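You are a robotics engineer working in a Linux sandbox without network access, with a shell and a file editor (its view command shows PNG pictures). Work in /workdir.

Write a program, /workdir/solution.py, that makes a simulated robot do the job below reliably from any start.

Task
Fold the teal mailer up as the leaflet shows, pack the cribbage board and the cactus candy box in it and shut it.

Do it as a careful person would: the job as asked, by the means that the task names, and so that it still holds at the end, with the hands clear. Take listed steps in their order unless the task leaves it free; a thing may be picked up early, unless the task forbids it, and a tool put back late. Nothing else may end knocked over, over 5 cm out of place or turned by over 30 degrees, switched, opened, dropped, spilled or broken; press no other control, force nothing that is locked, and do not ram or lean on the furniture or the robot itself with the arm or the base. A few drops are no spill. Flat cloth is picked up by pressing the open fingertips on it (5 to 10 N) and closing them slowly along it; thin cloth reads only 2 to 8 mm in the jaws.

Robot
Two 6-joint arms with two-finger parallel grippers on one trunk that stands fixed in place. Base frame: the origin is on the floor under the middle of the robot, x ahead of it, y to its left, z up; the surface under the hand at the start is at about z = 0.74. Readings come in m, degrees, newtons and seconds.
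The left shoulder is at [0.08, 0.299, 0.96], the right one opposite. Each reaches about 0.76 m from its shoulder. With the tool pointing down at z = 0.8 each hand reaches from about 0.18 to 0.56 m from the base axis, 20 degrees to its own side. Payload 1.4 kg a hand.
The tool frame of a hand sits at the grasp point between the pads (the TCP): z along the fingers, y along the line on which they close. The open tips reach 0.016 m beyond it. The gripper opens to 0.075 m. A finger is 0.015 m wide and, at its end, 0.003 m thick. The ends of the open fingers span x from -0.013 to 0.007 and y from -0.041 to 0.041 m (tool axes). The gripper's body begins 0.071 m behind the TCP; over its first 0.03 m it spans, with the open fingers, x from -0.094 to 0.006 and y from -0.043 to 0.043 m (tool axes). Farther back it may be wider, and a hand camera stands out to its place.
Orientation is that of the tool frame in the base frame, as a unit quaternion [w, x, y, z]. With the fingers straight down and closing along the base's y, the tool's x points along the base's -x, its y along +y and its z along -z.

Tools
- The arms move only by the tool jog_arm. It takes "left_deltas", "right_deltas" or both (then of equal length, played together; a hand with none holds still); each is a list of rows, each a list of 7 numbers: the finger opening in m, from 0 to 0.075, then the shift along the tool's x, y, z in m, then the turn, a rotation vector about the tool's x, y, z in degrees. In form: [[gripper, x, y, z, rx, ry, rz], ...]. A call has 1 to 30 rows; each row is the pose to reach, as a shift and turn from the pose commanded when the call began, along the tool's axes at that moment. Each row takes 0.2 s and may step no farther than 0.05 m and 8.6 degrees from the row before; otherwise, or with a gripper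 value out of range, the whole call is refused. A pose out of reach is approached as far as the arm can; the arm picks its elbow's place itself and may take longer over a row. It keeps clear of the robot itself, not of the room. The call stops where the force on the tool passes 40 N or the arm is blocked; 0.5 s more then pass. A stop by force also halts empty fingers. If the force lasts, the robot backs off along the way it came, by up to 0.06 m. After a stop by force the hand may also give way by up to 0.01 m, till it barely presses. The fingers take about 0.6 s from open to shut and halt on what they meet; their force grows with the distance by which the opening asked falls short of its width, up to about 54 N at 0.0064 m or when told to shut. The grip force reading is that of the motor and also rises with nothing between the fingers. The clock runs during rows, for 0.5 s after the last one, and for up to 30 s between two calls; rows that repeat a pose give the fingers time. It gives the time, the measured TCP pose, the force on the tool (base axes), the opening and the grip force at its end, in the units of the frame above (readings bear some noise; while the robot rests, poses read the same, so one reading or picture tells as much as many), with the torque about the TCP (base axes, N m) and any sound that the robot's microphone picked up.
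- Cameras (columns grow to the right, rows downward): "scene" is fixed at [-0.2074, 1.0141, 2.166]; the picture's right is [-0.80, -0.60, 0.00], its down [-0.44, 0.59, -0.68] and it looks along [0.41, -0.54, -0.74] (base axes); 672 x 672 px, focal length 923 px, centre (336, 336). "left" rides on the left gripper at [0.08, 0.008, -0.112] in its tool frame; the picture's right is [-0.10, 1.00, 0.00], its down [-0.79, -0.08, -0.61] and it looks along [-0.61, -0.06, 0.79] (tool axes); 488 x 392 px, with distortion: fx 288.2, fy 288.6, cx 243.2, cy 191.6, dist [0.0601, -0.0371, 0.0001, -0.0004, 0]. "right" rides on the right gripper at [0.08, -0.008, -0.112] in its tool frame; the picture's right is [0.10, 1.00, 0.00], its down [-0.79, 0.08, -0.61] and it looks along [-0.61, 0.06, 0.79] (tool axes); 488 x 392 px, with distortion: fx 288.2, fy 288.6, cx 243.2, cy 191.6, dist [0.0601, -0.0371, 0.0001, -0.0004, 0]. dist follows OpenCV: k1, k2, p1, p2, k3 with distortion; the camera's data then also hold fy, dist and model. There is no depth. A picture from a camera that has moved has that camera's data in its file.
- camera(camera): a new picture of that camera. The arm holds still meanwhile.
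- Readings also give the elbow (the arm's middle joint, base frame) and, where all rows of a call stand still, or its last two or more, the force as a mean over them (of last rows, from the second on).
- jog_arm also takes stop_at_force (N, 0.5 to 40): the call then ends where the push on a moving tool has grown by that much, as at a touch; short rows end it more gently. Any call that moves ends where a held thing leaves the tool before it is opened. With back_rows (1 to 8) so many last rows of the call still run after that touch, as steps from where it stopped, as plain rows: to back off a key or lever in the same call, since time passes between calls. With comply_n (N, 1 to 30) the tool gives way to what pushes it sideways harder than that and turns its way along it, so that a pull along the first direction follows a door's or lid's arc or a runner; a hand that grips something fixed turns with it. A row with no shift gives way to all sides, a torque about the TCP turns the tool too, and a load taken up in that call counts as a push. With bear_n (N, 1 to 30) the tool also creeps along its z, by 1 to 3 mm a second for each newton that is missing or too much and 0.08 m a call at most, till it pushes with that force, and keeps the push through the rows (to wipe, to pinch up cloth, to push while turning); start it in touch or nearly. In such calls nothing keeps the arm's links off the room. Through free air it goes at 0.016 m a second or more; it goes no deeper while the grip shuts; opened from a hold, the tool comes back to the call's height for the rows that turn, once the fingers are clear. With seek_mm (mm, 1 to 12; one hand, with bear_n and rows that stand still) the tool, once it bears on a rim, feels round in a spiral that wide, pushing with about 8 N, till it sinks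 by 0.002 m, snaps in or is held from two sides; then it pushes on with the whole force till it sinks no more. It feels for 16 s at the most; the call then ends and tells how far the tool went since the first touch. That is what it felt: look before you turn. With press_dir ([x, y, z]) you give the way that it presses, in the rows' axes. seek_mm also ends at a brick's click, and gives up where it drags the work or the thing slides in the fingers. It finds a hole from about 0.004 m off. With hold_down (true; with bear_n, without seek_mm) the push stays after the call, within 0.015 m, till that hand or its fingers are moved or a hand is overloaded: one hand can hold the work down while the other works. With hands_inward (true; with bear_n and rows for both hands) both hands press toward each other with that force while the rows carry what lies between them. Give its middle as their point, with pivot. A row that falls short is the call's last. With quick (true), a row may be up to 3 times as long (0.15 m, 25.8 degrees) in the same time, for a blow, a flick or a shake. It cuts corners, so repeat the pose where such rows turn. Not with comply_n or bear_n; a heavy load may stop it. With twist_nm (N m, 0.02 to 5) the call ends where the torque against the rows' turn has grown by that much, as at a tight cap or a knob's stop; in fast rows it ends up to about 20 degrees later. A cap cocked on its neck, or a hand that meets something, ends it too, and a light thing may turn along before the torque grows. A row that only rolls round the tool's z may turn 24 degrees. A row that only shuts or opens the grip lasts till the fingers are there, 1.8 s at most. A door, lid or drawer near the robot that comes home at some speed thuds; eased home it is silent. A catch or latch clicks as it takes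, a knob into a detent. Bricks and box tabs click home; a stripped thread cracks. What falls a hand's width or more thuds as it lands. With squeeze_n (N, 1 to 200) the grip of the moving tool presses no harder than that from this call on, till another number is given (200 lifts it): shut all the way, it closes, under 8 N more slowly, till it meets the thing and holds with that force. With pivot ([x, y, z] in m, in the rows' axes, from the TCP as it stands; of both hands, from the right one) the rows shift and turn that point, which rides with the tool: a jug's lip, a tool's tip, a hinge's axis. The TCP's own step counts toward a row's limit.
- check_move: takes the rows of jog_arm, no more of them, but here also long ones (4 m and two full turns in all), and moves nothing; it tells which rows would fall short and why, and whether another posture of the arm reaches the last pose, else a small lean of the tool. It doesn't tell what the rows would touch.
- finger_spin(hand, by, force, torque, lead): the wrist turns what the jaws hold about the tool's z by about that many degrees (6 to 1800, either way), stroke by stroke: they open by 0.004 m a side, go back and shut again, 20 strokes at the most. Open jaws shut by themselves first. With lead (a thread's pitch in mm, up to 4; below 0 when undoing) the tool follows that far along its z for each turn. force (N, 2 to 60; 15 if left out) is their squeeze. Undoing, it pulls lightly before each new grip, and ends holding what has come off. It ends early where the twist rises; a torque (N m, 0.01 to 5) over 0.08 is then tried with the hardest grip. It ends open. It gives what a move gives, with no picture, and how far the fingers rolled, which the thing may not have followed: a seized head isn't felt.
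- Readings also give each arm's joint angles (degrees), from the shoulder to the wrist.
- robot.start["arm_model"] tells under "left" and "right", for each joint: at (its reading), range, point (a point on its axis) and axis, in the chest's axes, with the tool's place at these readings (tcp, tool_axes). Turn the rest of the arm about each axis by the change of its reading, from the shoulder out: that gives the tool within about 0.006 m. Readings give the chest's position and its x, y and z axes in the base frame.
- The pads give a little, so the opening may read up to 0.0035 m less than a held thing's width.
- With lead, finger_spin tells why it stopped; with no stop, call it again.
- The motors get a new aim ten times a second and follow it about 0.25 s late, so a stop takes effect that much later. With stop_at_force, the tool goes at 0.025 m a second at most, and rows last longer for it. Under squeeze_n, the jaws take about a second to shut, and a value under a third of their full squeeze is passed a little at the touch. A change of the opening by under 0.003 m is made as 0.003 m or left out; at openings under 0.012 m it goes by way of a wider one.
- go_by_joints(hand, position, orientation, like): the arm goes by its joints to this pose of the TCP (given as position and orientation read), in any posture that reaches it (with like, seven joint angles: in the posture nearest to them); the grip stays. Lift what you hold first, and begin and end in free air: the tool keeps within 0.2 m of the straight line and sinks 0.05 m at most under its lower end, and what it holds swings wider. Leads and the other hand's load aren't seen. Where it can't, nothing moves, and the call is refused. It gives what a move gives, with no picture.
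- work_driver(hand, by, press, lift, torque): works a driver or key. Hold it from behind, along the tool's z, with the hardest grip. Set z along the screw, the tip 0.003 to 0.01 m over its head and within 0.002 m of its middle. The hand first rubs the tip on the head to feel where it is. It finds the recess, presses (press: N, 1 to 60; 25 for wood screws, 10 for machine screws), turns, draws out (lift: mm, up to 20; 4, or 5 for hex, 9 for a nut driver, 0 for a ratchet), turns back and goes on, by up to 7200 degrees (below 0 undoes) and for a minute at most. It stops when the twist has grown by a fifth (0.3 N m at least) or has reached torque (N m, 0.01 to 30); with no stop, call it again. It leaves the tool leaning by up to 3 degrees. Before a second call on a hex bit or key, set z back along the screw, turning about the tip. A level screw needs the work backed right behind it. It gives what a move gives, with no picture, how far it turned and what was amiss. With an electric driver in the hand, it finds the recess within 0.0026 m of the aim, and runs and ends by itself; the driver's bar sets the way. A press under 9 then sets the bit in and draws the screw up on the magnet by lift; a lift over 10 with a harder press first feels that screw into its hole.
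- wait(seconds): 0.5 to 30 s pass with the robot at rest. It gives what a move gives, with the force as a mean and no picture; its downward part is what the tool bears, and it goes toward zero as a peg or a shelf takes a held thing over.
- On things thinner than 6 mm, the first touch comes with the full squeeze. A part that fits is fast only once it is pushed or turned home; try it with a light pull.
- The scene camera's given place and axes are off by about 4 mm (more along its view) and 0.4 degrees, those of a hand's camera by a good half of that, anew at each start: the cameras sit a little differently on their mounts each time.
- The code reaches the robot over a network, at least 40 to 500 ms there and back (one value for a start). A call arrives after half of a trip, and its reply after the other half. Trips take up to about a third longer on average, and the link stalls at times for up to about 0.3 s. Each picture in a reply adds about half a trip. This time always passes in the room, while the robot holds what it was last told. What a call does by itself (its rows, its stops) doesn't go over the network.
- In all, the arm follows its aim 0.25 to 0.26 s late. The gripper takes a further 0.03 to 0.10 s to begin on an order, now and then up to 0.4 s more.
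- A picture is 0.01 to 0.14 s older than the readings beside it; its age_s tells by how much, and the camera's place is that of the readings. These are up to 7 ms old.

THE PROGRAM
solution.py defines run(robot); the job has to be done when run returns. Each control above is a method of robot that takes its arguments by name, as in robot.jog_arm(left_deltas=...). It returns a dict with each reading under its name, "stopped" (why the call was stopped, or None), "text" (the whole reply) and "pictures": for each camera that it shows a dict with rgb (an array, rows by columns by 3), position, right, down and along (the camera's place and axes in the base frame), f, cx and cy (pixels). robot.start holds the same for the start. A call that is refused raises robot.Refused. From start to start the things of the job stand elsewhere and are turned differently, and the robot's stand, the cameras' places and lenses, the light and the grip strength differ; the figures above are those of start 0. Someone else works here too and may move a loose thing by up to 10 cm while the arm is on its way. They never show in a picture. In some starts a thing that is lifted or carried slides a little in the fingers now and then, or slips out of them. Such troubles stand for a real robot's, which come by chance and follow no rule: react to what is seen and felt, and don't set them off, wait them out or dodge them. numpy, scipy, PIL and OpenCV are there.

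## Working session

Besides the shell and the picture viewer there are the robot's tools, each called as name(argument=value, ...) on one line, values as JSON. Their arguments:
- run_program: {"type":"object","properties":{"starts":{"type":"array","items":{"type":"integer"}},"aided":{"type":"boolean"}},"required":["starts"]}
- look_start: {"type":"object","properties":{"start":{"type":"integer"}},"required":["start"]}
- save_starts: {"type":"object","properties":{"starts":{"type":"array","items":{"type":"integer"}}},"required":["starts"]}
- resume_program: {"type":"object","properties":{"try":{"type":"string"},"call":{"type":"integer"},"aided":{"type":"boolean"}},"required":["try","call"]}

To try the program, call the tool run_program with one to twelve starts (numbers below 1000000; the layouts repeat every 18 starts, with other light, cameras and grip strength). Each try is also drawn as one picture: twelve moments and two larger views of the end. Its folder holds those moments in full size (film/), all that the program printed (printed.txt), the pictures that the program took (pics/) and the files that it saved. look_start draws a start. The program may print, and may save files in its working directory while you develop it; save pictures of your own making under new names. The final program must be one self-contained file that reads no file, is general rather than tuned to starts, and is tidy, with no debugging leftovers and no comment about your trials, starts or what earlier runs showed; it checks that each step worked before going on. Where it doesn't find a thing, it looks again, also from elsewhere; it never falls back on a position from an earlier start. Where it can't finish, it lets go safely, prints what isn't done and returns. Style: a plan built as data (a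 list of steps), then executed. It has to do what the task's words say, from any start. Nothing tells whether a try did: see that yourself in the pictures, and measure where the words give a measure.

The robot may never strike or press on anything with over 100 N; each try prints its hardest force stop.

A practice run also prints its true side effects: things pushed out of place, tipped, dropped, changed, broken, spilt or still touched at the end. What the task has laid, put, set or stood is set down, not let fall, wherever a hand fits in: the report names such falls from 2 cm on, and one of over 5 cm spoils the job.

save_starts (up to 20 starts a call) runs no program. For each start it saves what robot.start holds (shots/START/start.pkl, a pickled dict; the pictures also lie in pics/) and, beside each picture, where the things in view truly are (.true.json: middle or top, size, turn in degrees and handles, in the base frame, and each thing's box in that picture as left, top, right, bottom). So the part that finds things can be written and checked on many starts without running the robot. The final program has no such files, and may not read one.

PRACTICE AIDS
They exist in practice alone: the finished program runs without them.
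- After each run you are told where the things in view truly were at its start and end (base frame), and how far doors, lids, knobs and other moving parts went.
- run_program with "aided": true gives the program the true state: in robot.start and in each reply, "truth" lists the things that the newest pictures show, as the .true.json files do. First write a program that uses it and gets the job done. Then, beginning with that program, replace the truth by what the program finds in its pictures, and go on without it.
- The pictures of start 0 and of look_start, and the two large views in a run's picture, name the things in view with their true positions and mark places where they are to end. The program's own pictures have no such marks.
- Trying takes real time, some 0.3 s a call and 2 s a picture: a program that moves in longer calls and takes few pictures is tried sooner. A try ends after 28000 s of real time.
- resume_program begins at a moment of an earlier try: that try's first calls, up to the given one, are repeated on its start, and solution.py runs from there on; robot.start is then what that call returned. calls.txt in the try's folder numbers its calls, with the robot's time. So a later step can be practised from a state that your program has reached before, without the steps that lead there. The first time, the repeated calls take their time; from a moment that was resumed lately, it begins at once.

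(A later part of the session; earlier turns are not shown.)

```bash
cd /workdir; cat src/p4.py | sed -n 520,1000p
```

```text
    job.inspect((hand, job.right), {'front': (angle + 11, 9)})
    job.firmly = job.angles['front'] < angle + 2.5 and not job.firmly


def raise_front_wall(job):
    """Shuts the jaws on the slanting front wall, which turns it upright."""
    hand = over_front_wall(job)
    y, gap = stand_on_base(hand, 7, 15), WALL * np.cos(rad(job.angles['front'])) + 7
    hand.go(on_heel(y, -1, gap), gap, hold=2)
    for part in np.linspace(0, 1, 7)[1:].reshape(3, 2):
        hand.go([on_heel(4.5 - HALF_WIDTH, 2 + 8 * t, gap * (1 - t) + 3) for t in part], gap * (1 - part),
                speed=3, hold=2)
    crease, hand.contact = np.array([PINCH_X, -HALF_WIDTH, CARD / 2]), np.zeros(3)
    hand.go(put(crease, aim(180, 0, 21), 3 * Z), force=-10 * Z, torque=-400 * X, rate=2.5)
    hand.go(put(crease, aim(180), 3 * Z), force=-5 * Z, torque=NO_FORCE, rate=2.5)
    hand.go(gap=30, hold=3)
    hand.go(put(crease + 80 * Z, aim(180)), force=NO_FORCE)
    job.estimate.move_box(8, 3, place_of(job.box @ shift(5 * Y)))
    job.inspect((hand, job.right), *outcomes('front', 58, 8, [35]))


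def overbend(hand, grip, usual, top, stages, supports=(), **options):
    """Bends a wall far beyond upright and waits, so that it springs back no farther than nearly upright."""
    job = hand.job
    release(job, grip_stages(hand, grip))
    take_hold(hand, grip)
    stages = [*stages, *([(hand, grip.at(angle), NO_FORCE)] for angle in (90, top))]
    carry(hand, job.best_place(usual, stages, [(0, -HALF_WIDTH), *supports]))
    poses = [bent(hand, angle) for angle in (85, *np.linspace(90, top, 5)[1:])]
    hand.go(poses[1:], rate=4, **options)
    job.wait(12)
    hand.go(poses[-2::-1], force=NO_FORCE, torque=NO_FORCE, rate=4)
    let_go(hand)
    job.estimate.move_box(5, 3)
    job.inspect((hand, hand.other), *outcomes(grip.crease, top - 62, 6, [60]))


def back_wall_keys():
    """The left fingertip's way from under the tuck flap, down the lid, to the back wall's outer face."""
    keys = []
    for k, (back, lid, y, force) in enumerate([(25, 12, 0, .5), (42, 18, 0, .5), (58, 16, 195, 1), (70, 10, 150, 1),
                                               (80, 5, 103, 2.5), (102, 0, 103, 2.5)], 1):
        angles, t = {'back': back, 'lid': lid}, min(1, k / 4)
        orientation = aim(290 - 28 * t, 6 * t - 57, 34 * t - 18)
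        pose, push = (pushing(angles, 'lid' if y > RIM else 'back', -60, y, orientation, force) if y else
                      lifting(angles, 'flap', (-72.6, 224), X, 26, orientation, force))
        keys.append((shift(3 * Z) @ pose, push))
    return keys


def beside_flap(x, z, y=228):
    return touch((x, y, z), aim(290, -57, -18), -Z)


def back_wall_stages(job):
    keys = [(beside_flap(-110, 4), NO_FORCE), (beside_flap(-48, 4), NO_FORCE), *back_wall_keys()[1::2]]
    return [[(job.right, wall_grip(1, 30, 5, 0).at(90), -22 * Z), (job.left, *key)] for key in keys]


def set_front_wall(job):
    overbend(job.left, wall_grip(-1, 30, 19.5, 14), (375, 60, -68), 147, back_wall_stages(job), [(30, -HALF_WIDTH)],
             force=-2 * Z, torque=-150 * X)


def raise_back_wall(job):
    """One hand tips the blank, then presses its base down, while the other gets under the lid and sweeps it up."""
    left, right, keys, grip = job.left, job.right, back_wall_keys(), wall_grip(1, 30, 22, 0)
    release(job, grip_stages(right, grip))
    left.contact = np.zeros(3)
    left.travel(beside_flap(-190, 70, 215), 0)
    take_hold(right, grip)
    carry(right, job.best_place((375, 60, -68), back_wall_stages(job), [(30, -HALF_WIDTH)]))
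    left.look()
    held = right.goal()
    if job.angles['back'] < 15:
        job.send(right.plan(tilted(held, 11), rate=3), left.plan(beside_flap(-110, 30)))
        left.go([beside_flap(-95, 4), beside_flap(-48, 4)], speed=15)
        right.go(tilted(held, 1), rate=3)
        job.estimate.move_box(4, 2, place_of(job.box @ lying(5, 0, -1, 0)))
    else:
        left.go([beside_flap(-110, 4), beside_flap(-48, 4)], speed=15)
    right.contact, right.grip = -18 * Y, None
    right.go(put((30, -33, 14), aim(0, 0, -2), right.contact), 30, hold=2)
    right.go(put((30, -33, CARD), aim(0, 0, -2), right.contact), speed=6, hold=0, learn=False)
    right.go(force=-22 * Z, hold=0)
    follow(left, keys, speed=15)
    job.wait(4)
    away = [frame(keys[-1][0][:3, :3], point) for point in ((-62, 76, 52), (-150, 135, 80))]
    left.go(away, force=NO_FORCE, speed=20)
    right.go([put(right.point() + step, aim(0, 0, -2)) for step in ((0, -4, 10), (0, -10, 85))], 40, NO_FORCE)
    job.estimate.move_box(6, 3)
    job.estimate.expect('front', 85, 6)
    job.estimate.expect('lid', 0, 2)
    job.inspect((right, left, None), *outcomes('back', 52, 8, [0, 25]))
    rest(right)


def set_back_wall(job):
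    overbend(job.left, ear_grip(-1), (380, 20, -90), 143, [])


# ------------------------------------------------------------------------------------------------------- ears and wings

def between(angle, angles, values):
    return [np.interp(angle, angles, column) for column in np.transpose(values)]


def fold_in(hand, name, key, grip, usual, top, seconds):
    """Pushes an ear or a wing far beyond its place and waits there. `key` gives pose and force for each angle."""
    job, hand.contact = hand.job, np.zeros(3)
    start = min(job.angles[name], 60) - 20
    station(hand.other, grip, usual, [(drawn_back(key(start)[0], 60), NO_FORCE), *map(key, (start, 62, 110, top))])
    hand.travel(drawn_back(key(start)[0], 70), 0)
    hand.look(needed=True)
    hand.go([drawn_back(key(start)[0], 45), key(start)[0]], speed=20)
    job.estimate.expect(name, 60, 40)
    for part in np.array_split(np.linspace(start + 20, top, 10), 3):
        follow(hand, [key(angle) for angle in part], speed=10)
    job.wait(seconds)
    hand.go([key(angle)[0] for angle in (125, 100, 75)] + [drawn_back(key(70)[0], 70)], force=NO_FORCE, speed=15)
    job.inspect((hand, hand.other, None), *outcomes(name, 88, 7, [60, 30, 0]))
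    rest(hand)


def holding(side):
    """The grip on the front wall with which the other hand keeps the mailer while that side is worked on."""
    return wall_grip(-1, 55, 32, 33) if side > 0 else wall_grip(1, 40, 40, 35)


def fold_ear(job, side, wall):
    hand, way = job.hands[side], 1 if wall == 'back' else -1
    name = f'{hand.name} {wall} ear'
    aims = {'front': ((340, -10, -28), (320, -26, -10), (312, -36, -2)),
            'back': ((250, -54, 3), (280, -52, -7), (339, -26, -24))}[wall]
    usual = {'right back ear': (350, -40, -98), 'right front ear': (360, -30, -78),
             'left back ear': (380, 50, -92), 'left front ear': (380, 50, -100)}[name]

    def key(angle):
        force = np.interp(angle, (0, 25, 50, 85), (0, 3, 3, 1.5))
        return pushing({**job.angles, name: angle}, name, side * 122, way * (HALF_WIDTH + 22),
                       hand.aim(*between(angle, (-10, 65, 148), aims)), force)

    fold_in(hand, name, key, holding(side), usual, 148, 6)


def fold_wing(job, side):
    hand = job.hands[side]
    name, aims = f'{hand.name} wing', ((226, -35, -7), (264, -39, -15), (268, -42, -36))

    def key(angle):
        lid = np.interp(angle, (-5, 20, 45, 75, 110, 142), (0, 13, 21, 19, 6, -2))
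        return pushing({'back': 90, 'lid': lid, name: angle}, name, side * 119, RIM + 58,
                       hand.aim(*between(angle, (-20, 60, 150), aims)), np.interp(angle, (0, 40, 140), (0, 2.5, 3)))

    usual = (335, -85, -64) if side > 0 else (325, 79, -114)
    fold_in(hand, name, key, wall_grip(-side, 40, 40, 35), usual, 150, 8)


# ------------------------------------------------------------------------------------------------------- the side walls

def side_angles(hand, outer, top, inner):
    return {f'{hand.name} outer': outer, f'{hand.name} top': top, f'{hand.name} inner': inner}


def side_states(hand):
    """How a side flap can be after it has been rolled: with its tab in the slot, sprung back, or fallen."""
    return [side_angles(hand, *state) for state in
            (((90, 3), (75, 10), (105, 10)), ((52, 10), (50, 10), (62, 12)), ((20, 12), (3, 5), (3, 5)))]


def expect_side(hand, *beliefs):
    for crease, belief in side_angles(hand, *beliefs).items():
        hand.job.estimate.expect(crease, *belief)


def look_at_side(hand, *beliefs):
    expect_side(hand, *beliefs)
    hand.job.estimate.move_box(5, 3)
    hand.look()


def under_side(hand, x, z):
    return touch((hand.side * x, 4, z), hand.aim(270, -52, 0), -Z)


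def lifting_side(hand, outer, bow):
    t = np.clip((outer - 30) / 60, 0, 1)
    return lifting(side_angles(hand, outer, bow, bow), f'{hand.name} inner', (hand.side * 219.5, 4 - 15 * t),
                   -hand.side * X, 25, hand.aim(270, 17 * t - 52, -28 * t), .8)


def rolling_side(hand, angle, lean):
    """The pose and the force of the inner finger on the inner wall, when that is bent by an angle in all."""
    angles, wall = side_angles(hand, 90, angle / 2, angle / 2), f'{hand.name} inner'
    pose = put(on_panel(angles, wall, hand.side * 195, -11, -1.5), hand.aim(270, -lean, -32), hand.side * 26.5 * Y)
    return pose, 1.5 * panel_frame(angles, wall)[:3, 2]


def astride(hand, x, z, lean, gap):
    """The pose with the outer fingertip at x and z, and the other one toward the middle of the mailer."""
    point = hand.side * x, -3 - .4 * max(z - 20, 0), z
    return put(point, hand.aim(270, -lean, -32), -hand.side * gap / 2 * Y)


def lean_back_wall(holder, angle):
    """A back wall that is still loose leans back for a while, so that the flap and the hand pass the lid's wing."""
    if holder.grip.crease == 'back':
        holder.go(bent(holder, angle), rate=3)
        holder.bend = angle
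        holder.job.estimate.expect('back', angle - 2, 3)


def raise_flat_side(hand):
    """The other hand tips the mailer, so that a fingertip gets under the side flap and sweeps it up and over."""
    job, holder = hand.job, hand.other
    hand.travel(under_side(hand, 250, 60), 0)
    hand.look(needed=True)
    held = holder.goal()
    job.send(holder.plan(tilted(held, -7 * hand.side), force=NO_FORCE, rate=3), hand.plan(under_side(hand, 238, 20)))
    hand.go([under_side(hand, 235, 4), under_side(hand, 197, 4)], speed=15)
    holder.go(held, force=-5 * Z, rate=3)
    lean_back_wall(holder, 84)
    expect_side(hand, *[(45, 30)] * 3)
    follow(hand, [lifting_side(hand, outer, min(outer / 5, 11)) for outer in range(15, 91, 15)], speed=15)
    look_at_side(hand, (90, 5), (10, 8), (10, 8))
    hand.contact = hand.side * 26.5 * Y
    hand.go(rolling_side(hand, 30, 35)[0], [50], speed=4, hold=2)
    follow(hand, [rolling_side(hand, *key) for key in ((50, 35), (70, 33), (90, 25))], speed=10)


def raise_bent_side(hand):
    """The outer finger pushes a side flap that has sprung back upright again."""
    start = astride(hand, 102 + 36 / np.tan(rad(hand.job.angles[f'{hand.name} outer'])), 36, 35, 65)
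    lean_back_wall(hand.other, 84)
    hand.travel(drawn_back(start, 70), 65)
    hand.look(needed=True)
    expect_side(hand, *[(60, 30)] * 3)
    hand.go([drawn_back(start, 50), start, astride(hand, 90.5, 40, 35, 65)], speed=10)


def hold_for_side(hand):
    """Till one side is locked, the other hand has to keep the back wall upright, or its ear would be in the way."""
    keys = [(under_side(hand, 238, 4), NO_FORCE), lifting_side(hand, 45, 9), lifting_side(hand, 90, 11),
            rolling_side(hand, 70, 33), (astride(hand, 84.5, 12, 0, 0), NO_FORCE),
            (shift(-25 * Y) @ astride(hand, 90.5, 40, 15, 50), NO_FORCE)]
    grip, usual = (ear_grip(-1), (380, 50, -88)) if hand.side > 0 else (holding(hand.side), (380, 30, -95))
    station(hand.other, grip, usual, keys, [(hand.side * 197, 4), (hand.side * HALF_LENGTH, -20)])
    hand.contact = np.zeros(3)


def rock_side(hand):
    """Rocks the double wall between jaws that are just as wide as it is thick, so that its tab finds the slot."""
    for _ in range(4):
        hand.go([astride(hand, 90.5, 20, 0, 13)], [13], speed=3, hold=3)
        hand.go(gap=9.5, hold=5)
        hand.go([astride(hand, 84.5, z, lean, 0) for z, lean in ((20, -4), (14, 4), (6, 0))], speed=3, rate=2)
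        if 9.1 < hand.opening < 10.2:
            break
    hand.go(gap=26, hold=2)
    hand.go([shift(75 * Z) @ hand.goal(), shift(75 * Z) @ drawn_back(hand.goal(), 40)])
    hand.job.done.add(('tab seated', hand.side))
    inspect_side(hand)
    rest(hand)


def roll_side(job, side):
    """Rolls a side flap over the ears between the fingers."""
    hand = job.hands[side]
    hold_for_side(hand)
    (raise_flat_side if job.angles[f'{hand.name} outer'] < 30 else raise_bent_side)(hand)
    hand.contact = side * 26.5 * Y
    look_at_side(hand, (90, 5), (60, 20), (35, 20))
    for z, lean in ((40, 15), (28, 6), (20, 0)):
        hand.go(astride(hand, 90.5, z, lean, 50), [50], -1.5 * Z, speed=10)
    lean_back_wall(hand.other, 92)
    hand.contact, job.sounds = np.zeros(3), ''
    hand.go([astride(hand, 90.5, 20, 0, gap) for gap in (42, 34)], (42, 34), NO_FORCE, speed=3, hold=3)
    look_at_side(hand, (90, 5), (85, 10), (68, 10))
    hand.go([astride(hand, 90.5, 20, 0, gap) for gap in (26, 18)], (26, 18), speed=3, hold=3)
    rock_side(hand)


def seat_tab(job, side):
    """Takes a rolled side wall whose tab stands beside the slot between the fingers again."""
    hand = job.hands[side]
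    hold_for_side(hand)
    hand.travel(astride(hand, 84.5, 95, 0, 0), 28)
    hand.look(needed=True)
    hand.go(astride(hand, 84.5, 20, 0, 0), speed=12)
    hand.go(gap=18, hold=3)
    rock_side(hand)


def press_tab(job, side):
    """Presses on the top of a side wall whose tab is in its slot, so that the tab clicks and goes right home."""
    hand = job.hands[side]

    def over(z):
        return put((side * 80, 0, z), hand.aim(180, 0, -20))

    hand.contact = np.zeros(3)
    if side < 0:
        release(job, [[(hand, over(z), -16 * Z)] for z in (68, 110)])
    hand.travel(over(105), 0)
    inspect_side(hand)
    for force in 16, 19:
        if is_rolled(job, side):
            hand.go(over(80))
            hand.go(over(68), speed=6, hold=0, learn=False)
            hand.go(force=-force * Z, hold=3)
            hand.go(over(110), force=NO_FORCE)
            inspect_side(hand)
    if is_locked(job, side):
        job.done.add(('tab pressed', side))
    else:
        job.done.discard(('tab seated', side))
    rest(hand)


def inspect_side(hand):
    """Notes the click of a tab, and looks at how the side wall stands."""
    job = hand.job
    if 'click' in job.sounds:
        job.sounds, ears = '', {f'{hand.name} {wall} ear': 90 for wall in ('front', 'back')}
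        for crease, angle in {**side_angles(hand, 90, 88, 91), **ears, 'front': 89, 'back': 89}.items():
            job.estimate.fix(crease, angle)
    if is_locked(job, hand.side):
        hand.look()
    else:
        job.inspect((hand, hand.other, None), *side_states(hand))


def is_locked(job, side):
    return f'{job.hands[side].name} top' in job.estimate.fixed


def is_seated(job, side):
    return is_locked(job, side) or ('tab seated', side) in job.done


def is_pressed(job, side):
    return ('tab pressed', side) in job.done


def is_rolled(job, side):
    outer, top, inner = (job.angles[crease] for crease in side_angles(job.hands[side], 0, 0, 0))
    return is_locked(job, side) or outer > 78 and top + inner > 145


# -------------------------------------------------------------------------------------------------------------- the lid

LID_PLACE = 372, 50, -92


def lid_frame(lid):
    return panel_frame({'back': 90, 'lid': lid}, 'lid')


def flap_point(lid, flap, *point):
    return on_panel({'back': 90, 'lid': lid, 'flap': flap}, 'flap', *point)


def lid_aim(roll, lean):
    return turn(X, roll) @ aim(180, -lean)


def bearing(force, slant):
    """A force downward, slanted toward the back."""
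    return -force * turn(X, slant) @ Z


def on_flap(lid, flap, roll):
    return put(flap_point(lid, flap, -30, 247, CARD / 2), lid_aim(roll, 12))


def fork(lid, flap, roll, gap, off=0):
    """The pose with the near fingertip on the tuck flap."""
    return put(flap_point(lid, flap, -10, 249, -off), lid_aim(roll, 10), (0, -gap / 2, 1.2))


def lid_stages(job):
    poses = on_flap(0, 0, 18), on_flap(8, 70, 78), fork(0, 65, 6, 70, 30), fork(12, 134, -11, 28), fork(70, 134, 47, 28)
    return [[(job.left, pose, -3 * Z)] for pose in poses]


def crease_flap(job):
    """Takes the tuck flap by its faces and rolls it forward, bearing down so that the mailer stays."""
    hand = job.left
    release(job, lid_stages(job), LID_PLACE)
    lid, flap = job.angles['lid'], job.angles['flap']
    hand.contact = np.zeros(3)
    hand.travel(drawn_back(on_flap(lid, flap, lid + flap + 18), 45), 45)
    hand.look(needed=True)
    hand.go(on_flap(lid, flap, lid + flap + 7))
    hand.go(gap=0, hold=3)
    if not 1 < hand.opening < 4.5:
        raise Trouble('the hand has missed the tuck flap')
    job.estimate.expect('flap', 40, 25)
    hand.go([on_flap(lid, flap, lid + flap) for lid, flap in ((5, 12), (7, 28), (8, 48), (8, 70))],
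            force=bearing(3, 10), speed=12, rate=4)
    job.wait(8)
    hand.go([on_flap(4, 52, 56), on_flap(0, 36, 36)], force=NO_FORCE, speed=12, rate=4)

    def far_finger(lid, flap, roll, off=0):
        return put(flap_point(lid, flap, -25, 248, -off), lid_aim(roll, 12), (0, 22, 1.5))

    hand.contact = 22 * Y
    hand.go(gap=26, hold=2)
    hand.go(far_finger(0, 36, 36, 4), [44], speed=6, hold=2)
    hand.go(far_finger(0, 36, 10, 1), rate=4)
    follow(hand, [(far_finger(*key[:3]), bearing(*key[3:])) for key in (
        (11, 42, 8, 3, 5), (18, 52, 10, 4.5, 20), (21, 65, 15, 5, 27), (22, 80, 22, 5.3, 26), (20, 95, 20, 5.5, 24),
        (18, 108, 16, 5.8, 24))], speed=6)
    job.wait(8)
    hand.go([far_finger(12, 80, 14), far_finger(5, 60, 12, 8), far_finger(5, 60, 12, 35)], force=NO_FORCE, speed=12)
    job.estimate.move_box(3, 1.5)
    job.estimate.expect('lid', 3, 4)
    job.inspect((hand, job.right, None), *outcomes('flap', 64, 8, [40, 15]))


def lid_under_finger(hand):
    """The lid's angle, and the distance from its hinge, where the far fingertip touches it."""
    _, y, z = hand.point(hand.opening / 2 * Y) - (0, HALF_WIDTH, WALL + CARD / 2)
    return np.degrees(np.arctan2(-y, z)) + 1.5, np.hypot(y, z)


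def fold_flap_under(hand):
    """The near finger pushes the tuck flap down; then the jaws fold it against the lid."""
    job = hand.job
    hand.contact = -20 * Y
    hand.travel(shift(30 * Z) @ fork(job.angles['lid'], job.angles['flap'], 6, 70, 3), 70)
    hand.look(needed=True)
    lid, flap = min(job.angles['lid'], 55), job.angles['flap']
    hand.go([fork(lid, flap, 6, 70, 10), fork(lid, flap, 6, 70, 3)], speed=8)
    job.estimate.expect('lid', 45, 40)
    job.estimate.expect('flap', 90, 30)
    lid = max(lid, 12)
    for keys in (((max(flap, 88), 18, 66, 3, 12), (max(flap, 106), 14, 60, 3.6, 20)),
                 ((110, 8, 47, 3.6, 20), (112, 4, 37, 3.5, 20)),
                 ((120, 0, 34, 3, 15), (127, 0, 31, 2.5, 8), (134, 0, 28, 2, 0))):
        follow(hand, [(fork(lid, flap, lid / 2 - 17 + roll, gap), bearing(*force)) for flap, roll, gap, *force in keys],
               [key[2] for key in keys], speed=4, rate=3, hold=3)


def shut_lid(job):
    """Folds the tuck flap under between the fingers, swings it in behind the front wall and presses the lid down."""
    hand = job.left
    release(job, lid_stages(job), LID_PLACE)
    fold_flap_under(hand)
    lid = lid_under_finger(hand)[0]
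    held = inv(job.box @ lid_frame(lid)) @ hand.at()
    hand.contact = 14 * Y
    while lid < 85 and (short := 69 - lid_under_finger(hand)[0]) > 2:
        before, lid = lid, lid + min(short, 45)
        hand.go([lid_frame(angle) @ held for angle in np.linspace(before, lid, 4)[1:]], force=bearing(3, 18), speed=8)
    spot = apply(hand.goal(), (0, 14, 1.5))
    hand.contact = 30 * Y
    hand.go([put(spot, lid_aim(roll, 10), (0, gap / 2, 1.5)) for roll, gap in ((32, 34), (16, 48), (2, 70))],
            [34, 48, 70], bearing(3, -5), speed=4, rate=3, hold=2)
    job.estimate.move_box(5, 2)
    job.estimate.expect('lid', 67, 7)
    job.estimate.expect('flap', 105, 7)
    hand.look()
    radius = max(lid_under_finger(hand)[1], 58)
    hand.go([put(apply(lid_frame(lid), (-10, RIM + radius, 0)), lid_aim(0, 10), (0, 35, 1.5)) for lid in (80, 89)],
            force=-4 * Z, speed=6)
    hand.go(force=-12 * Z, hold=3)
    job.wait(3)
    hand.go(shift(80 * Z) @ hand.goal(), force=NO_FORCE, speed=10)
    hand.travel(viewpoint((0, -10, 45), aim(180, -20), 290))
    job.estimate.move_box(4, 2)
    job.inspect((hand, job.right, None), {'back': (91, 1), 'lid': (90, 3), 'flap': (88, 3)},
                {'lid': (62, 10), 'flap': (105, 10)}, *({'lid': (lid, 10), 'flap': (80, 15)} for lid in (10, 40)))
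    rest(hand)
```

```bash
cd /workdir; W=170 ./lg 138_start116 478 540;  W=170 ./lg 138_start115 282 335
```

```text
478 LOOK lrs BAD 242/581 l[0 0 0] r[0 0 0] box[344 68 -66] err[-9 -3 0] fr=80 ba=0(28) rfe=-3
478 LOOK lrs BAD 242/581 l[0 0 0] r[0 0 0] box[380 83 -56] err[27 12 10] fr=80 ba=0(28) rfe=-3
478 LOOK lrs BAD 242/581 l[0 0 0] r[0 0 0] box[380 84 -56] err[27 13 10] fr=80 ba=0(28) rfe=-3
  inspect  242/581 |  242/581 |  242/581 |  242/581
#   the mailer does not look as it should
480 clear_hands |l[-241 53 192] e[0 1 0] F[-1 0 0] 
482 clear_hands |r[325 -202 166] e[1 1 0] F[-1 0 0] g30.0/0 
484 rest |l[-242 50 190] e[1 0 0] F[0 -1 0] 
486 rest |r[321 -205 168] e[-1 0 2] F[1 1 0] g30.0/0 
489 LOOK lrs 259/516 l[2 -2 1] r[3 -2 0] box[345 72 -66] err[-8 1 0] fr=115(78) ba=-0(28) lfe=-12(-1) rfe=-3
  inspect  244/582 |  259/516 |  259/516 |  259/516
== raise the back wall | call 489 t=590 real=438 cpu=158 chk=59 | box[345 72 -66] err[-8 1 0] fr=115(78) ba=-0(28) lfe=-12(-1) rfe=-3
  free strain 0.00
491 raise_back_wall |l[-189 211 69] e[-1 -3 -3] F[0 0 0] 
493 take_hold |r[28 -12 83] e[-2 2 3] F[1 -2 0] g30.0/0 M[355 78 -67 28] 
494 LOOK r 71/129 r[6 -3 0] box[346 77 -67] err[-9 -1 0] fr=110(79) ba=-0(27) lfe=-12(-1) rfe=-4(-1)
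496 take_hold |r[29 -28 69] e[-1 -1 1] F[0 1 -1] g30.0/0 
498 take_hold |r[31 -53 20] e[1 -2 -4] F[-1 1 1] g30.0/0 M[349 76 -67 9] 
500 take_hold |r[31 -53 20] e[1 -2 -4] F[1 1 -1] g30.0/0 
502 take_hold |r[31 -53 20] e[1 -2 -3] F[0 0 0] g2.1/58 M[345 75 -67 8] fr=82
  place [364 92 -67] usual (375, 60, -68) strain 0.00
504 carry |r[31 -53 -3] e[1 -1 -3] F[0 1 0] g2.1/58 
506 carry |r[24 -32 0] e[1 -3 0] F[1 -1 0] g2.1/58 M[359 91 -67 11] 
507 LOOK r BAD 10/47 r[0 0 0] box[364 92 -67] err[5 1 0] fr=90(80) ba=-0(26) lfe=-12(-1) rfe=-4(-1)
509 LOOK rls BAD 155/427 l[0 0 0] r[0 0 0] box[372 111 -76] err[13 20 -9] fr=90(80) ba=-0(26) lfe=-12(-1) rfe=-4(-1)
510 LOOK l BAD 0/89 l[0 0 0] box[364 92 -67] err[4 1 0] fr=90(80) ba=-0(26) lfe=-12(-1) rfe=-4(-1)
512 LOOK lrs BAD 142/447 l[0 0 0] r[0 0 0] box[375 108 -77] err[15 17 -10] fr=90(80) ba=-0(26) lfe=-12(-1) rfe=-4(-1)
514 raise_back_wall |r[35 -54 8] e[4 -2 -3] F[-1 2 -1] g2.1/58 |l[-106 229 35] e[2 2 3] F[0 -3 2] M[363 83 -66 11] fr=85
516 raise_back_wall |l[-48 227 7] e[-2 0 0] F[-1 -1 1] 
518 raise_back_wall |r[33 -53 0] e[3 -1 -1] F[2 -1 0] g2.1/58 M[365 87 -67 10] fr=80
520 raise_back_wall |r[32 -37 9] e[2 -4 -5] F[0 1 0] g30.0/0 M[364 87 -67 4] ba=26
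522 raise_back_wall |r[31 -36 3] e[1 -3 0] F[0 -2 2] g30.0/0 M[364 87 -67 0] 
524 raise_back_wall |r[31 -39 -2] e[1 -6 -5] F[-2 0 22] g30.0/0 
526 raise_back_wall |l[-56 53 53] e[0 4 -4] F[1 3 1] ba=91
529 raise_back_wall |l[-149 136 81] e[1 1 1] F[1 -1 0] ba=47
531 raise_back_wall |r[33 -46 84] e[3 3 0] F[0 -1 0] g40.2/0 
534 LOOK rls 601/663 l[5 5 -1] r[3 4 0] box[362 90 -67] err[-2 3 0] fr=79 ba=47 lfe=-3 rfe=-3
  inspect ba52>47 601/663 | ba0>46 411/640 | ba25>47 600/663
536 rest |r[353 -230 191] e[-4 0 2] F[1 2 0] g40.2/0 
== make the back wall stay up | call 536 t=662 real=493 cpu=172 chk=67 | box[362 90 -67] err[-2 3 0] fr=79 ba=47 lfe=-3 rfe=-3
  free strain 0.00
540 take_hold |l[-142 114 70] e[-1 -1 1] F[0 0 0] g30.0/0 
284 overbend |l[-26 -57 2] e[2 2 2] F[0 1 0] g2.2/50 M[371 67 -63 0] fr=85 ba=0 lfe=-1 rfe=-1
286 let_go |l[-28 -58 0] e[0 0 1] F[1 0 0] g30.1/0 
288 let_go |l[-44 -63 68] e[0 1 0] F[0 0 -1] g30.1/0 
290 LOOK lr 299/316 l[1 4 -1] r[2 4 0] box[375 67 -63] err[4 0 0] fr=83 rfe=-2
  inspect fr85>83 299/316 | fr60>83 286/368
== raise the back wall | call 290 t=368 real=208 cpu=24 chk=33 | box[375 67 -63] err[4 0 0] fr=83 rfe=-2
  free strain 0.00
292 raise_back_wall |l[-188 211 70] e[0 -3 -2] F[0 0 0] 
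294 take_hold |r[29 -62 88] e[-1 0 0] F[1 -2 0] g30.1/0 
295 LOOK r 67/95 r[-2 1 0] box[375 67 -63] err[4 0 0] fr=83 rfe=-3
297 take_hold |r[29 -60 73] e[-1 0 0] F[0 -1 0] g30.1/0 
299 take_hold |r[30 -55 23] e[0 -1 0] F[0 0 1] g30.1/0 
301 take_hold |r[31 -55 23] e[1 -1 -1] F[-1 -1 1] g30.1/0 
303 take_hold |r[31 -55 21] e[1 -1 -2] F[-1 0 1] g2.2/52 M[368 65 -63 0] 
  place [372 68 -66] usual (375, 60, -68) strain 0.00
305 carry |r[31 -53 -3] e[1 -2 -3] F[1 0 2] g2.2/51 
307 carry |r[25 -56 -2] e[0 0 -2] F[1 -1 0] g2.2/51 M[366 69 -66 0] fr=90
308 LOOK r 45/46 r[-1 2 0] box[370 66 -66] err[4 -3 0] fr=90 rfe=-2
309 LOOK l 72/73 l[5 0 1] box[370 67 -66] err[4 -2 0] fr=90 rfe=-3
311 raise_back_wall |r[32 -50 14] e[2 0 2] F[-2 1 2] g2.2/51 |l[-107 228 33] e[1 2 1] F[0 -1 0] M[367 64 -65 9] ro=3 rt=5
313 raise_back_wall |l[-47 227 8] e[-1 0 1] F[-1 0 0] 
315 raise_back_wall |r[33 -50 -2] e[4 0 -3] F[2 -1 0] g2.2/51 M[370 62 -67 3] fr=93 rt=1
317 raise_back_wall |r[32 -36 9] e[2 -3 -5] F[-1 1 0] g30.1/0 fr=84
319 raise_back_wall |r[31 -33 4] e[1 0 1] F[1 -1 4] g30.1/0 
321 raise_back_wall |r[31 -35 1] e[1 -2 -2] F[1 -2 25] g30.1/0 M[370 62 -67 0] ba=5 li=3
323 raise_back_wall |l[-58 53 56] e[-1 4 -1] F[0 3 1] ba=95 li=0
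326 raise_back_wall |l[-149 135 81] e[1 0 1] F[1 -2 0] ba=49
328 raise_back_wall |r[33 -45 85] e[2 0 -2] F[0 0 0] g40.0/0 
331 LOOK rls 596/655 l[-2 -1 -3] r[0 -1 -1] box[374 63 -67] err[3 1 0] fr=82 ba=49 lfe=-2 rfe=-2
  inspect ba52>49 596/655 | ba0>1 267/594 | ba25>49 597/655
333 rest |r[325 -231 191] e[-1 0 0] F[0 1 0] g40.0/0 
== make the back wall stay up | call 333 t=440 real=250 cpu=30 chk=39 | box[374 63 -67] err[3 1 0] fr=82 ba=49 lfe=-2 rfe=-2
  free strain 0.21
335 take_hold |l[-142 113 73] e[-1 0 2] F[0 1 0] g30.1/0 
```

```bash
cd /workdir; sed -n 150,335p src/p2.py
```

```text
        self.views, self.cameras, self.masks = views, cameras, masks
        self.shape, self.flanks, self.height, self.scale = shape, flanks, height, scale
        self.votes = [cv2.resize(np.float32(2 * mask - 1) * ~view.hidden, tuple(map(int, view.size // scale)),
                                 interpolation=cv2.INTER_AREA) for view, mask in zip(views, masks)]

    def cover(self, place):
        """The score, and the number of pixels in sight, of the shape at x, y, yaw."""
        total = np.zeros(2)
        for view, camera, votes in zip(self.views, self.cameras, self.votes):
            pose = inv(camera) @ lying(*place, self.height)
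            shape, flanks = (view.paint(pose, pieces, self.scale) > 0 for pieces in (self.shape, self.flanks))
            under = votes[shape | flanks & (votes > 0)]
            total += under.sum(), np.count_nonzero(under)
        return total

    def seeds(self, random, count):
        """Random places at which the colour shows on the table."""
        points = np.concatenate([
            view.on_plane(camera, np.argwhere(mask & view.table & ~view.hidden)[:, ::-1], self.height + 10)
            for view, camera, mask in zip(self.views, self.cameras, self.masks)])
        return np.c_[random.choice(points[:, :2], count), random.uniform(-180, 180, count)] if len(points) else []

    def best(self, random, places, spread, brood, rounds=9):
        """The best place near any of `places`, by ever finer random search from the best of each heading."""
        scored = [(self.cover(place)[0], *place) for place in places]
        for k in range(rounds):
            leaders = {wrap(entry[3]) // 24: entry for entry in sorted(scored)}
            parents = np.array(sorted(leaders.values(), reverse=True)[:max(1, 10 - 2 * k)])[:, 1:]
            trials = random.choice(parents, brood) + random.normal(0, spread, (brood, 3)) * .7 ** k
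            scored += [(self.cover(place)[0], *place) for place in trials]
        return np.array(max(scored)[1:])


# --------------------------------------------------------------------------------------------------------- the estimate

class Estimate:
    """Kalman filter on the arms' errors, the mailer's place, its creases and the scene camera's error.

    An arm's error is: joint offsets, a twist at the hand, a twist at the shoulder, and a twist that fades as it moves.
    """
    ARMS = {-1: slice(0, 24), 1: slice(24, 48)}
    BOX, ANGLES, SCENE = slice(48, 54), slice(54, 70), slice(70, 76)
    PLAY = np.r_[1, 1, 1, rad([.2] * 3)]

    def __init__(self):
        arm = np.r_[rad([1.5, 2, 2, 3, 3, 3]), 3, 3, 3, rad([.4, .4, 1]), 12, 12, 12, rad([.3, .7, .3]), self.PLAY]
        self.state = np.zeros(76)
        self.state[50] = TABLE
        self.fixed = self.unsure = ()
        self.calibrated = {None}
        self.cov = np.diag(np.r_[arm, arm, 5, 5, 2, rad([.1, .1, 1] + [.2] * 16), 3, 3, 6, rad([.3] * 3)] ** 2)

    def copy(self):
        return deepcopy(self)

    @property
    def box(self):
        values = self.state[self.BOX]
        return frame(rot(values[5] * Z) @ rot([*values[3:5], 0]), values[:3])

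    @property
    def angles(self):
        return dict(zip(CREASES, np.degrees(self.state[self.ANGLES])))

    def expect(self, crease, angle, doubt):
        """Sets a crease's angle. With a wide doubt, the crease counts as unsure till the step ends."""
        self.unsure += (crease,) * (doubt > 20)
        index = self.ANGLES.start + CREASES.index(crease)
        self.cov[index], self.cov[:, index] = 0, 0
        self.state[index], self.cov[index, index] = rad(angle), rad(doubt) ** 2

    def fix(self, crease, angle):
        """Notes that a crease is locked."""
        self.expect(crease, angle, 1)
        self.fixed += (crease,)

    def move_box(self, mm, degrees, place=None):
        """Allows for an unseen slide of the mailer, to `place` if that is given."""
        if place is not None:
            self.state[[48, 49, 53]] = *place[:2], rad(place[2])
        self.cov[[48, 49, 53], [48, 49, 53]] += mm ** 2, mm ** 2, rad(degrees) ** 2

    def shaken(self):
        """A copy that allows for the small slides and bends which any touch may bring."""
        other, up = self.copy(), [crease for crease, angle in self.angles.items() if angle > 20]
        other.move_box(3, 1.5)
        doubts = [.2 if crease in self.fixed else 6 if crease in up else 3 * any(rides_on(crease, wall) for wall in up)
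                  for crease in CREASES]
        other.cov[self.ANGLES, self.ANGLES] += np.diag(rad(doubts) ** 2)
        return other

    def move_arm(self, side, travel):
        kept = .98 * np.exp(-travel / rad(60))
        part = slice(self.ARMS[side].start + 18, self.ARMS[side].stop)
        self.state[part] *= kept
        self.cov[part] *= kept
        self.cov[:, part] *= kept
        self.cov[part, part] += np.diag(self.PLAY ** 2 * (1 - kept ** 2))

    def fingertips(self, hand, q):
        error = self.state[self.ARMS[hand.side]]
        shoulder = shift(hand.arm.points[0])
        return (shoulder @ twist(error[12:18]) @ inv(shoulder) @ hand.arm.forward(q + error[:6])
                @ twist(error[6:12] + error[18:]))

    def camera(self, view):
        if view.hand is None:
            return view.mount @ twist(self.state[self.SCENE])
        return self.fingertips(view.hand, view.joints) @ view.mount

    def camera_jacobian(self, view):
        jacobian, back = np.zeros((6, len(self.state))), inv(self.camera(view))
        part = self.SCENE if view.hand is None else self.ARMS[view.hand.side]
        for index in range(part.start, part.stop):
            self.state[index] += 1e-5
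            step = back @ self.camera(view)
            self.state[index] -= 1e-5
            jacobian[:, index] = np.r_[step[:3, 3], step[2, 1], step[0, 2], step[1, 0]] / 1e-5
        return jacobian

    def outline(self, view):
        """Where teal should end in a picture: pixels, their outward normals, and how those move with the state."""
        camera, box, angles = self.camera(view), self.box, self.angles
        eye, owner, crease = camera[:3, 3], OUTLINE[:, 0].astype(int), OUTLINE[:, 5] > 0
        frames = np.array([box @ panel_frame(angles, name) for name in PANELS])
        axes, origins = frames[owner, :3, :3], frames[owner, :3, 3]
        facing = np.sign(((eye - origins) * axes[..., 2]).sum(1) - CARD / 2)
        points = np.einsum('kij,kj->ki', axes, np.c_[OUTLINE[:, 1:3], CARD / 2 * (1 + facing * ~crease)]) + origins
        outward = np.einsum('kij,kj->ki', axes[..., :2], OUTLINE[:, 3:5])
        across = unit(np.cross(np.cross(axes[..., 2], outward), points - eye))
        across *= np.sign((across * outward).sum(1, keepdims=True))
        points += across * CARD / 2 * crease[:, None]
        local, side = apply(inv(camera), points), across @ camera[:3, :3]
        pixels, normals = view.pixels(local), unit(side[:, :2])
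        gradient = across * view.focal[0] / np.maximum(local[:, 2:] * norm(side[:, :2], axis=1, keepdims=True), 1)

        rays = points + 3 * across / norm(gradient, axis=1, keepdims=True) - eye
        behind = np.full(len(points), np.inf)
        for k, panel in enumerate(PANELS.values()):
            start, ways = apply(inv(frames[k]), eye), rays @ frames[k, :3, :3]
            for face in (0, CARD):
                t = (face - start[2]) / (ways[:, 2] + 1e-9)
                hits = (t > 0) & (owner != k) & (outside(panel, start + t[:, None] * ways) < 0)
                behind[hits] = np.minimum(behind, (t - 1) * norm(rays, axis=1))[hits]
        cut_shows = (-CARD * facing * (gradient * axes[..., 2]).sum(1) > 1.5) & ~crease
        usable = np.isinf(behind) | cut_shows & (behind > 4)
        usable &= (local[:, 2] > 30) & (abs((unit(points - eye) * axes[..., 2]).sum(1)) > .15)
        usable &= ((pixels > 6) & (pixels < view.size - 7)).all(1)
        usable[usable] = ~view.hidden[tuple(np.round(pixels[usable]).astype(int).T[::-1])]

        points, gradient = points[usable], gradient[usable]
        wrench = np.c_[gradient @ camera[:3, :3], np.cross(points - eye, gradient) @ camera[:3, :3]]
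        jacobian = -wrench @ self.camera_jacobian(view)
        jacobian[:, self.BOX] = np.c_[gradient, np.cross(points - box[:3, 3], gradient) @ box[:3, :3]]
        for k, name in enumerate(CREASES):
            pivot, axis = apply(frames[k + 1], PANELS[name].pivot), frames[k + 1, :3, :3] @ PANELS[name].axis
            jacobian[:, self.ANGLES.start + k] = RIDES[owner[usable], k] * (np.cross(points - pivot, gradient) @ axis)
        return pixels[usable], normals[usable], jacobian

    def fitted(self, view, random):
        """The estimate after a picture, with the numbers of outline points that were found and that were due."""
        new, info, root = self.copy(), np.linalg.inv(self.cov), np.linalg.cholesky(self.cov)
        for cap in (50, 25, 10, 4, 2.5, 2):
            pixels, normals, jacobian = new.outline(view)
            if len(pixels) < 10:
                return self, 0, len(pixels)
            spread = norm(jacobian @ root, axis=1)
            if cap > 10 and 6 * spread.max() < cap:
                continue
            offsets = teal_edges(view, pixels, normals, np.clip(3.5 * spread, 2, cap))
            if (offsets.min(1) < 500).sum() < 10:
                return self, 0, len(pixels)
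            home, step, tolerance = self.state - new.state, np.zeros(len(info)), max(cap / 15, .8)
            if cap >= 10:
                step = home + root @ consensus(jacobian @ root, offsets - (jacobian @ home)[:, None], tolerance, random)
            for slack in (2, 1.4, 1):
                nearest = abs(offsets - (jacobian @ step)[:, None]).argmin(1)
                chosen = offsets[np.arange(len(offsets)), nearest]
                misses = chosen - jacobian @ step
                weights = (abs(misses) < 20) / (1 + (misses / slack / tolerance) ** 2) ** 2 / max(1, tolerance) ** 2
                normal = info + jacobian.T @ (jacobian * weights[:, None])
                step = np.linalg.solve(normal, jacobian.T @ (weights * chosen) + info @ home)
            new.state += step
        cov = np.linalg.inv(normal)
        new.cov = (cov + cov.T) / 2
        return new, int((abs(misses) < 1.2).sum()), len(pixels)
```

```bash
cd /workdir; cat lg; for d in $(ls -d runs/1[0-3]*_start* ); do [ -f $d/log.txt ] || continue; n=$(basename $d); W=200 ./lg $n 0 2000 2>/dev/null | grep -A2 -E "raise_back_wall \|r\[[^|]*F\[[-0-9]+ [-0-9]+ (1[5-9]|2[0-9])\]" | awk -v n=$n '{printf "%s ", (NR==1? n" ":"") $0; } END {if (NR) print ""}' | sed -E 's/raise_back_wall//g; s/g30[.0-9/]*//; s/\|l\[[^]]*\] e\[[^]]*\] F\[[^]]*\]//g' | cut -c1-170; done
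```

```text
#!/bin/bash
# lg RUN [from-call [to-call]] : compact log
f=$(ls -d /workdir/runs/$1* | tail -1)/log.txt
awk -v a=${2:-0} -v b=${3:-99999} '{ if ($1 ~ /^[0-9]+$/) n=$1; if (n>=a && n<=b) print }' $f | grep -v '^# [a-z]' | sed -E "s/ (lfe|lbe|rfe|rbe|lo|ro)=(89|90|91)( |$)/ /g; s/ (lfe|lbe|rfe|rbe|lo|ro)=(89|90|91)( |$)/ /g; s/ (lt|rt)=8[3-6](\(8[0-9]\))? (li|ri)=9[3-5](\(9[0-9]\))?//g; s/:[0-9]+ \|/ |/; s/-0([] ])/0\1/g; s/^  //" | cut -c1-${W:-190}
106_start0 147  |r[31 -42 0] e[1 -9 -3] F[-1 0 23]  M[378 55 -69 0] ba=5 li=3 148   ba=0 li=-0 150    -- 171  |r[31 -41 0] e[1 -8 -3] F[-1 0 23] g30.1/0 M[381 53 -69 0] b
106_start2 166  |r[31 -39 1] e[1 -6 -2] F[1 0 23]  M[360 55 -73 0] ba=6 li=4 167   ba=97 li=0 169   ba=49 
106_start3 200  |r[31 -38 1] e[1 -5 -2] F[0 0 24]  M[359 59 -73 0] ba=5 li=3 201   ba=95 li=1 203   ba=48 
106_start5 195  |r[31 -38 2] e[1 -5 -1] F[1 -2 24]  M[372 69 -67 0] ba=6 li=3 196   ba=96 li=-0 198   ba=49 
110_start4 280  |r[30 -38 2] e[0 -5 -1] F[1 0 24]  M[360 55 -71 0] ba=6 li=4 282   ba=92 li=1 285   ba=46 
110_start6 397  |r[30 -40 0] e[0 -7 -3] F[-1 0 24]  M[384 53 -69 0] ba=6 li=4 399   ba=94 li=0 402   ba=48 
110_start7 264  |r[32 -41 1] e[2 -8 -2] F[0 -1 26]  M[374 103 -56 0] ba=6 li=4 266   ba=96 li=-1 269   ba=49 
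110_start8 291  |r[31 -43 -2] e[1 -10 -5] F[0 1 23]  M[379 59 -67 0] ba=5 li=3 293   ba=95 li=0 296   ba=48 
110_start9 258  |r[30 -41 -3] e[0 -8 -6] F[0 1 22]  M[381 52 -69 0] ba=5 li=3 260   ba=94 li=0 263   ba=48 
111_start10 301  |r[30 -41 -2] e[0 -8 -5] F[-1 0 22]  M[375 75 -66 0] ba=6 li=4 303   ba=94 li=1 306   ba=48 
111_start11 324  |r[34 -41 0] e[4 -8 -3] F[-1 -2 23]  M[375 47 -69 0] ba=6 li=4 326   ba=95 li=1 329   ba=48 
111_start12 294  |r[30 -40 -1] e[0 -7 -4] F[-1 1 22]  M[371 54 -69 0] ba=5 li=3 296   ba=96 li=0 299   ba=49 
111_start13 296  |r[31 -41 -2] e[1 -8 -5] F[0 -1 24]  M[385 41 -69 0] ba=6 li=4 298   ba=97 li=-1 301   ba=49 
111_start14 280  |r[31 -42 -1] e[1 -9 -4] F[0 2 23]  M[379 58 -69 0] ba=6 li=4 282   ba=96 li=-1 285   ba=49 
111_start15 282  |r[31 -40 -1] e[1 -7 -4] F[-1 1 22]  M[375 53 -69 0] ba=5 li=3 284   ba=95 li=0 287   ba=48 
111_start16 282  |r[33 -39 -1] e[3 -6 -4] F[0 0 22]  M[391 47 -69 0] ba=5 li=3 284   ba=92 li=0 287   ba=47 
111_start17 291  |r[31 -39 -1] e[1 -6 -4] F[-2 0 23]  M[359 52 -74 0] ba=6 li=3 293   ba=97 li=0 296   ba=49 
115_start18 294  |r[31 -41 0] e[1 -8 -3] F[-2 1 23]  M[381 43 -69 0] ba=4 296   ba=92 299   ba=46 
115_start19 358  |r[31 -38 1] e[1 -5 -2] F[0 -1 24]  ba=4 360   ba=93 363   ba=47 
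115_start20 258  |r[31 -39 1] e[1 -6 -2] F[0 0 24]  M[361 55 -73 0] ba=5 li=3 260   ba=96 li=0 263   ba=49 
115_start21 384  |r[31 -36 1] e[1 -3 -2] F[1 -1 23] g29.9/0 M[355 65 -73 0] ba=5 li=3 386   ba=98 li=-1 389   ba=50 
115_start23 414  |r[33 -39 1] e[3 -6 -2] F[1 -2 25]  M[376 54 -68 0] ba=6 li=4 416   ba=96 li=-0 419   ba=49 
115_start27 323  |r[31 -39 -1] e[1 -6 -4] F[-1 0 22]  M[382 54 -69 0] ba=6 li=4 325   ba=95 li=1 328   ba=48 
115_start29 397  |r[32 -39 0] e[2 -6 -3] F[0 0 23]  M[373 46 -69 0] ba=6 li=4 399   ba=97 li=-0 402   ba=50 
115_start30 241  |r[31 -38 1] e[1 -5 -2] F[-1 -1 24]  M[381 50 -68 0] ba=5 li=3 243   ba=93 li=1 246   ba=48 
116_start22 316  |r[30 -38 1] e[0 -5 -2] F[1 -1 24] g29.9/0 M[364 55 -71 0] ba=6 li=4 318   ba=96 li=0 321   ba=49 
116_start24 280  |r[31 -39 0] e[1 -6 -3] F[0 -1 23]  M[384 53 -69 0] ba=5 li=3 282   ba=94 li=1 285   ba=48 
116_start25 297  |r[30 -36 1] e[0 -3 -2] F[0 -1 23]  M[381 56 -69 0] ba=5 li=3 299   ba=96 li=-0 302   ba=49 
116_start26 263  |r[32 -41 -1] e[2 -8 -4] F[0 0 23]  M[376 61 -67 0] ba=4 li=3 265   ba=95 268   ba=48 
116_start28 342  |r[30 -41 -3] e[0 -8 -6] F[-2 1 20]  M[373 74 -66 0] ba=6 li=4 344   ba=92 li=1 347   ba=47 
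116_start31 597  |r[32 -41 0] e[2 -8 -3] F[0 1 23] g29.9/0 M[385 53 -69 0] ba=5 li=3 599   ba=93 602   ba=48 
116_start37 345  |r[32 -39 1] e[2 -6 -2] F[0 -1 23]  M[377 44 -69 0] ba=4 li=3 347   ba=93 350   ba=48 
123_start32 363  |r[30 -42 0] e[0 -9 -3] F[0 1 24]  M[379 57 -68 0] ba=6 li=4 365   ba=92 li=1 368   ba=47 
123_start33 280  |r[30 -39 0] e[0 -6 -3] F[-1 1 22]  M[373 54 -69 0] ba=5 li=3 282   ba=95 285   ba=48 
123_start34 286  |r[32 -39 -2] e[2 -6 -5] F[-1 0 22]  M[380 49 -69 0] ba=5 li=3 288   ba=95 291   ba=48 
123_start35 345  |r[31 -38 -1] e[1 -5 -4] F[1 0 22]  M[369 54 -75 0] ba=5 li=3 347   ba=97 li=-0 350   ba=50 
123_start36 253  |r[32 -42 -2] e[2 -9 -5] F[-1 0 23]  M[380 49 -69 0] ba=6 li=4 255   ba=92 li=1 258   ba=47 
123_start41 301  |r[32 -38 3] e[2 -5 0] F[1 -3 25] g29.9/0 M[379 61 -69 0] ba=5 li=3 303   ba=95 li=0 306   ba=49 
123_start45 261  |r[31 -41 0] e[1 -8 -3] F[-1 0 23]  M[385 54 -69 0] ba=5 li=3 263   ba=95 li=0 266   ba=48 
123_start47 382  |r[31 -39 0] e[1 -6 -3] F[0 0 23]  M[371 49 -69 0] ba=5 li=3 384   ba=96 li=-1 387   ba=49 
125_start54 273  |r[31 -39 -1] e[1 -6 -4] F[-1 1 22]  M[380 54 -69 0] ba=5 li=3 275   ba=95 li=1 278   ba=49 
125_start55 338  |r[32 -38 1] e[2 -5 -2] F[-1 -1 24]  M[377 55 -69 0] ba=4 li=3 340   ba=94 343   ba=47 
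125_start56 260  |r[31 -38 1] e[1 -5 -2] F[0 -1 24]  M[364 55 -74 0] ba=6 li=4 262   ba=98 li=-0 265   ba=50 
125_start57 430  |r[30 -37 1] e[0 -4 -2] F[1 -1 22]  M[359 55 -73 0] ba=6 li=4 432   ba=96 li=0 435   ba=49 
125_start58 260  |r[32 -38 1] e[2 -5 -2] F[1 -1 24]  M[360 49 -71 0] ba=5 li=3 262   ba=95 li=1 265   ba=49 
125_start59 347  |r[31 -37 3] e[1 -4 0] F[1 -1 25] g29.9/0 M[377 58 -68 0] ba=5 li=3 349   ba=97 li=-1 352   ba=50 
125_start60 300  |r[30 -40 -1] e[0 -7 -4] F[-1 0 23]  M[382 60 -68 0] ba=6 li=4 302   ba=95 li=1 305   ba=48 
125_start61 325  |r[30 -37 1] e[0 -4 -2] F[1 0 23]  M[376 59 -67 0] ba=6 li=4 327   ba=96 li=-0 330   ba=48 
125_start62 265  |r[33 -43 0] e[3 -10 -3] F[-1 0 23]  ba=4 267   ba=94 270   ba=47 
125_start63 245  |r[31 -40 -2] e[1 -7 -5] F[0 1 22]  M[371 59 -69 0] ba=6 li=4 247   ba=94 li=1 250   ba=48 
125_start64 351  |r[30 -41 -3] e[0 -8 -6] F[-2 0 22]  M[375 73 -66 0] ba=4 li=3 353   ba=93 356   ba=48 
125_start65 378  |r[31 -39 -1] e[1 -6 -4] F[-2 -1 23]  M[370 61 -69 0] ba=6 li=4 380   ba=95 li=1 383   ba=48 
127_start100 344  |r[31 -41 -2] e[1 -8 -5] F[-2 0 22]  M[374 73 -67 0] ba=5 li=3 346   ba=94 li=1 349   ba=48 
127_start104 309  |r[30 -41 -2] e[0 -8 -5] F[-1 1 22]  M[377 66 -68 0] ba=6 li=3 311   ba=94 li=1 314   ba=48 
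132_start100 330  |r[32 -42 -2] e[2 -9 -5] F[-1 1 21]  M[359 103 -67 0] ba=5 li=3 332   ba=94 li=1 335   ba=48 
132_start104 383  |r[30 -41 -1] e[0 -8 -4] F[0 1 23]  M[377 66 -69 0] ba=5 li=3 385   ba=94 388   ba=48 
132_start59 357  |r[33 -36 2] e[3 -3 -1] F[1 -3 24] g29.9/0 M[356 95 -69 0] li=4 359   ba=96 li=1 362   ba=49 
132_start62 307  |r[29 -38 0] e[-1 -5 -3] F[-1 0 22]  M[367 86 -68 0] ba=6 li=4 309   ba=97 li=-1 312   ba=49 
132_start64 336  |r[30 -42 -3] e[0 -9 -6] F[-1 0 21]  M[360 105 -67 0] ba=6 li=4 338   ba=96 li=0 341   ba=49 
138_start100 347  |r[32 -41 -3] e[2 -8 -6] F[-2 0 22]  M[360 104 -66 0] ba=5 li=3 349   ba=96 li=-0 352   ba=49 
138_start103 493  |r[31 -40 -1] e[1 -7 -4] F[0 1 23]  M[379 53 -69 0] ba=6 li=3 495   ba=96 li=-0 498   ba=49 
138_start104 447  |r[29 -42 -1] e[-1 -9 -4] F[0 1 24]  M[379 68 -68 0] ba=6 li=3 449   ba=94 li=1 452   ba=48 
138_start114 289  |r[31 -40 0] e[1 -7 -3] F[-1 1 23]  M[367 54 -72 0] ba=6 li=4 291   ba=96 li=-0 294   ba=49 
138_start115 321  |r[31 -35 1] e[1 -2 -2] F[1 -2 25]  M[370 62 -67 0] ba=5 li=3 323   ba=95 li=0 326   ba=49 
138_start116 311  |r[32 -43 -1] e[2 -10 -4] F[1 0 21]  ba=3 313   M[363 79 -67 22] ba=55 lo=3 rbe=3 316   M[367 81 -67 0] ba=29 -- 524  |r[31 -39 -2] e[1 -6 -5] F[-2 0 22
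```

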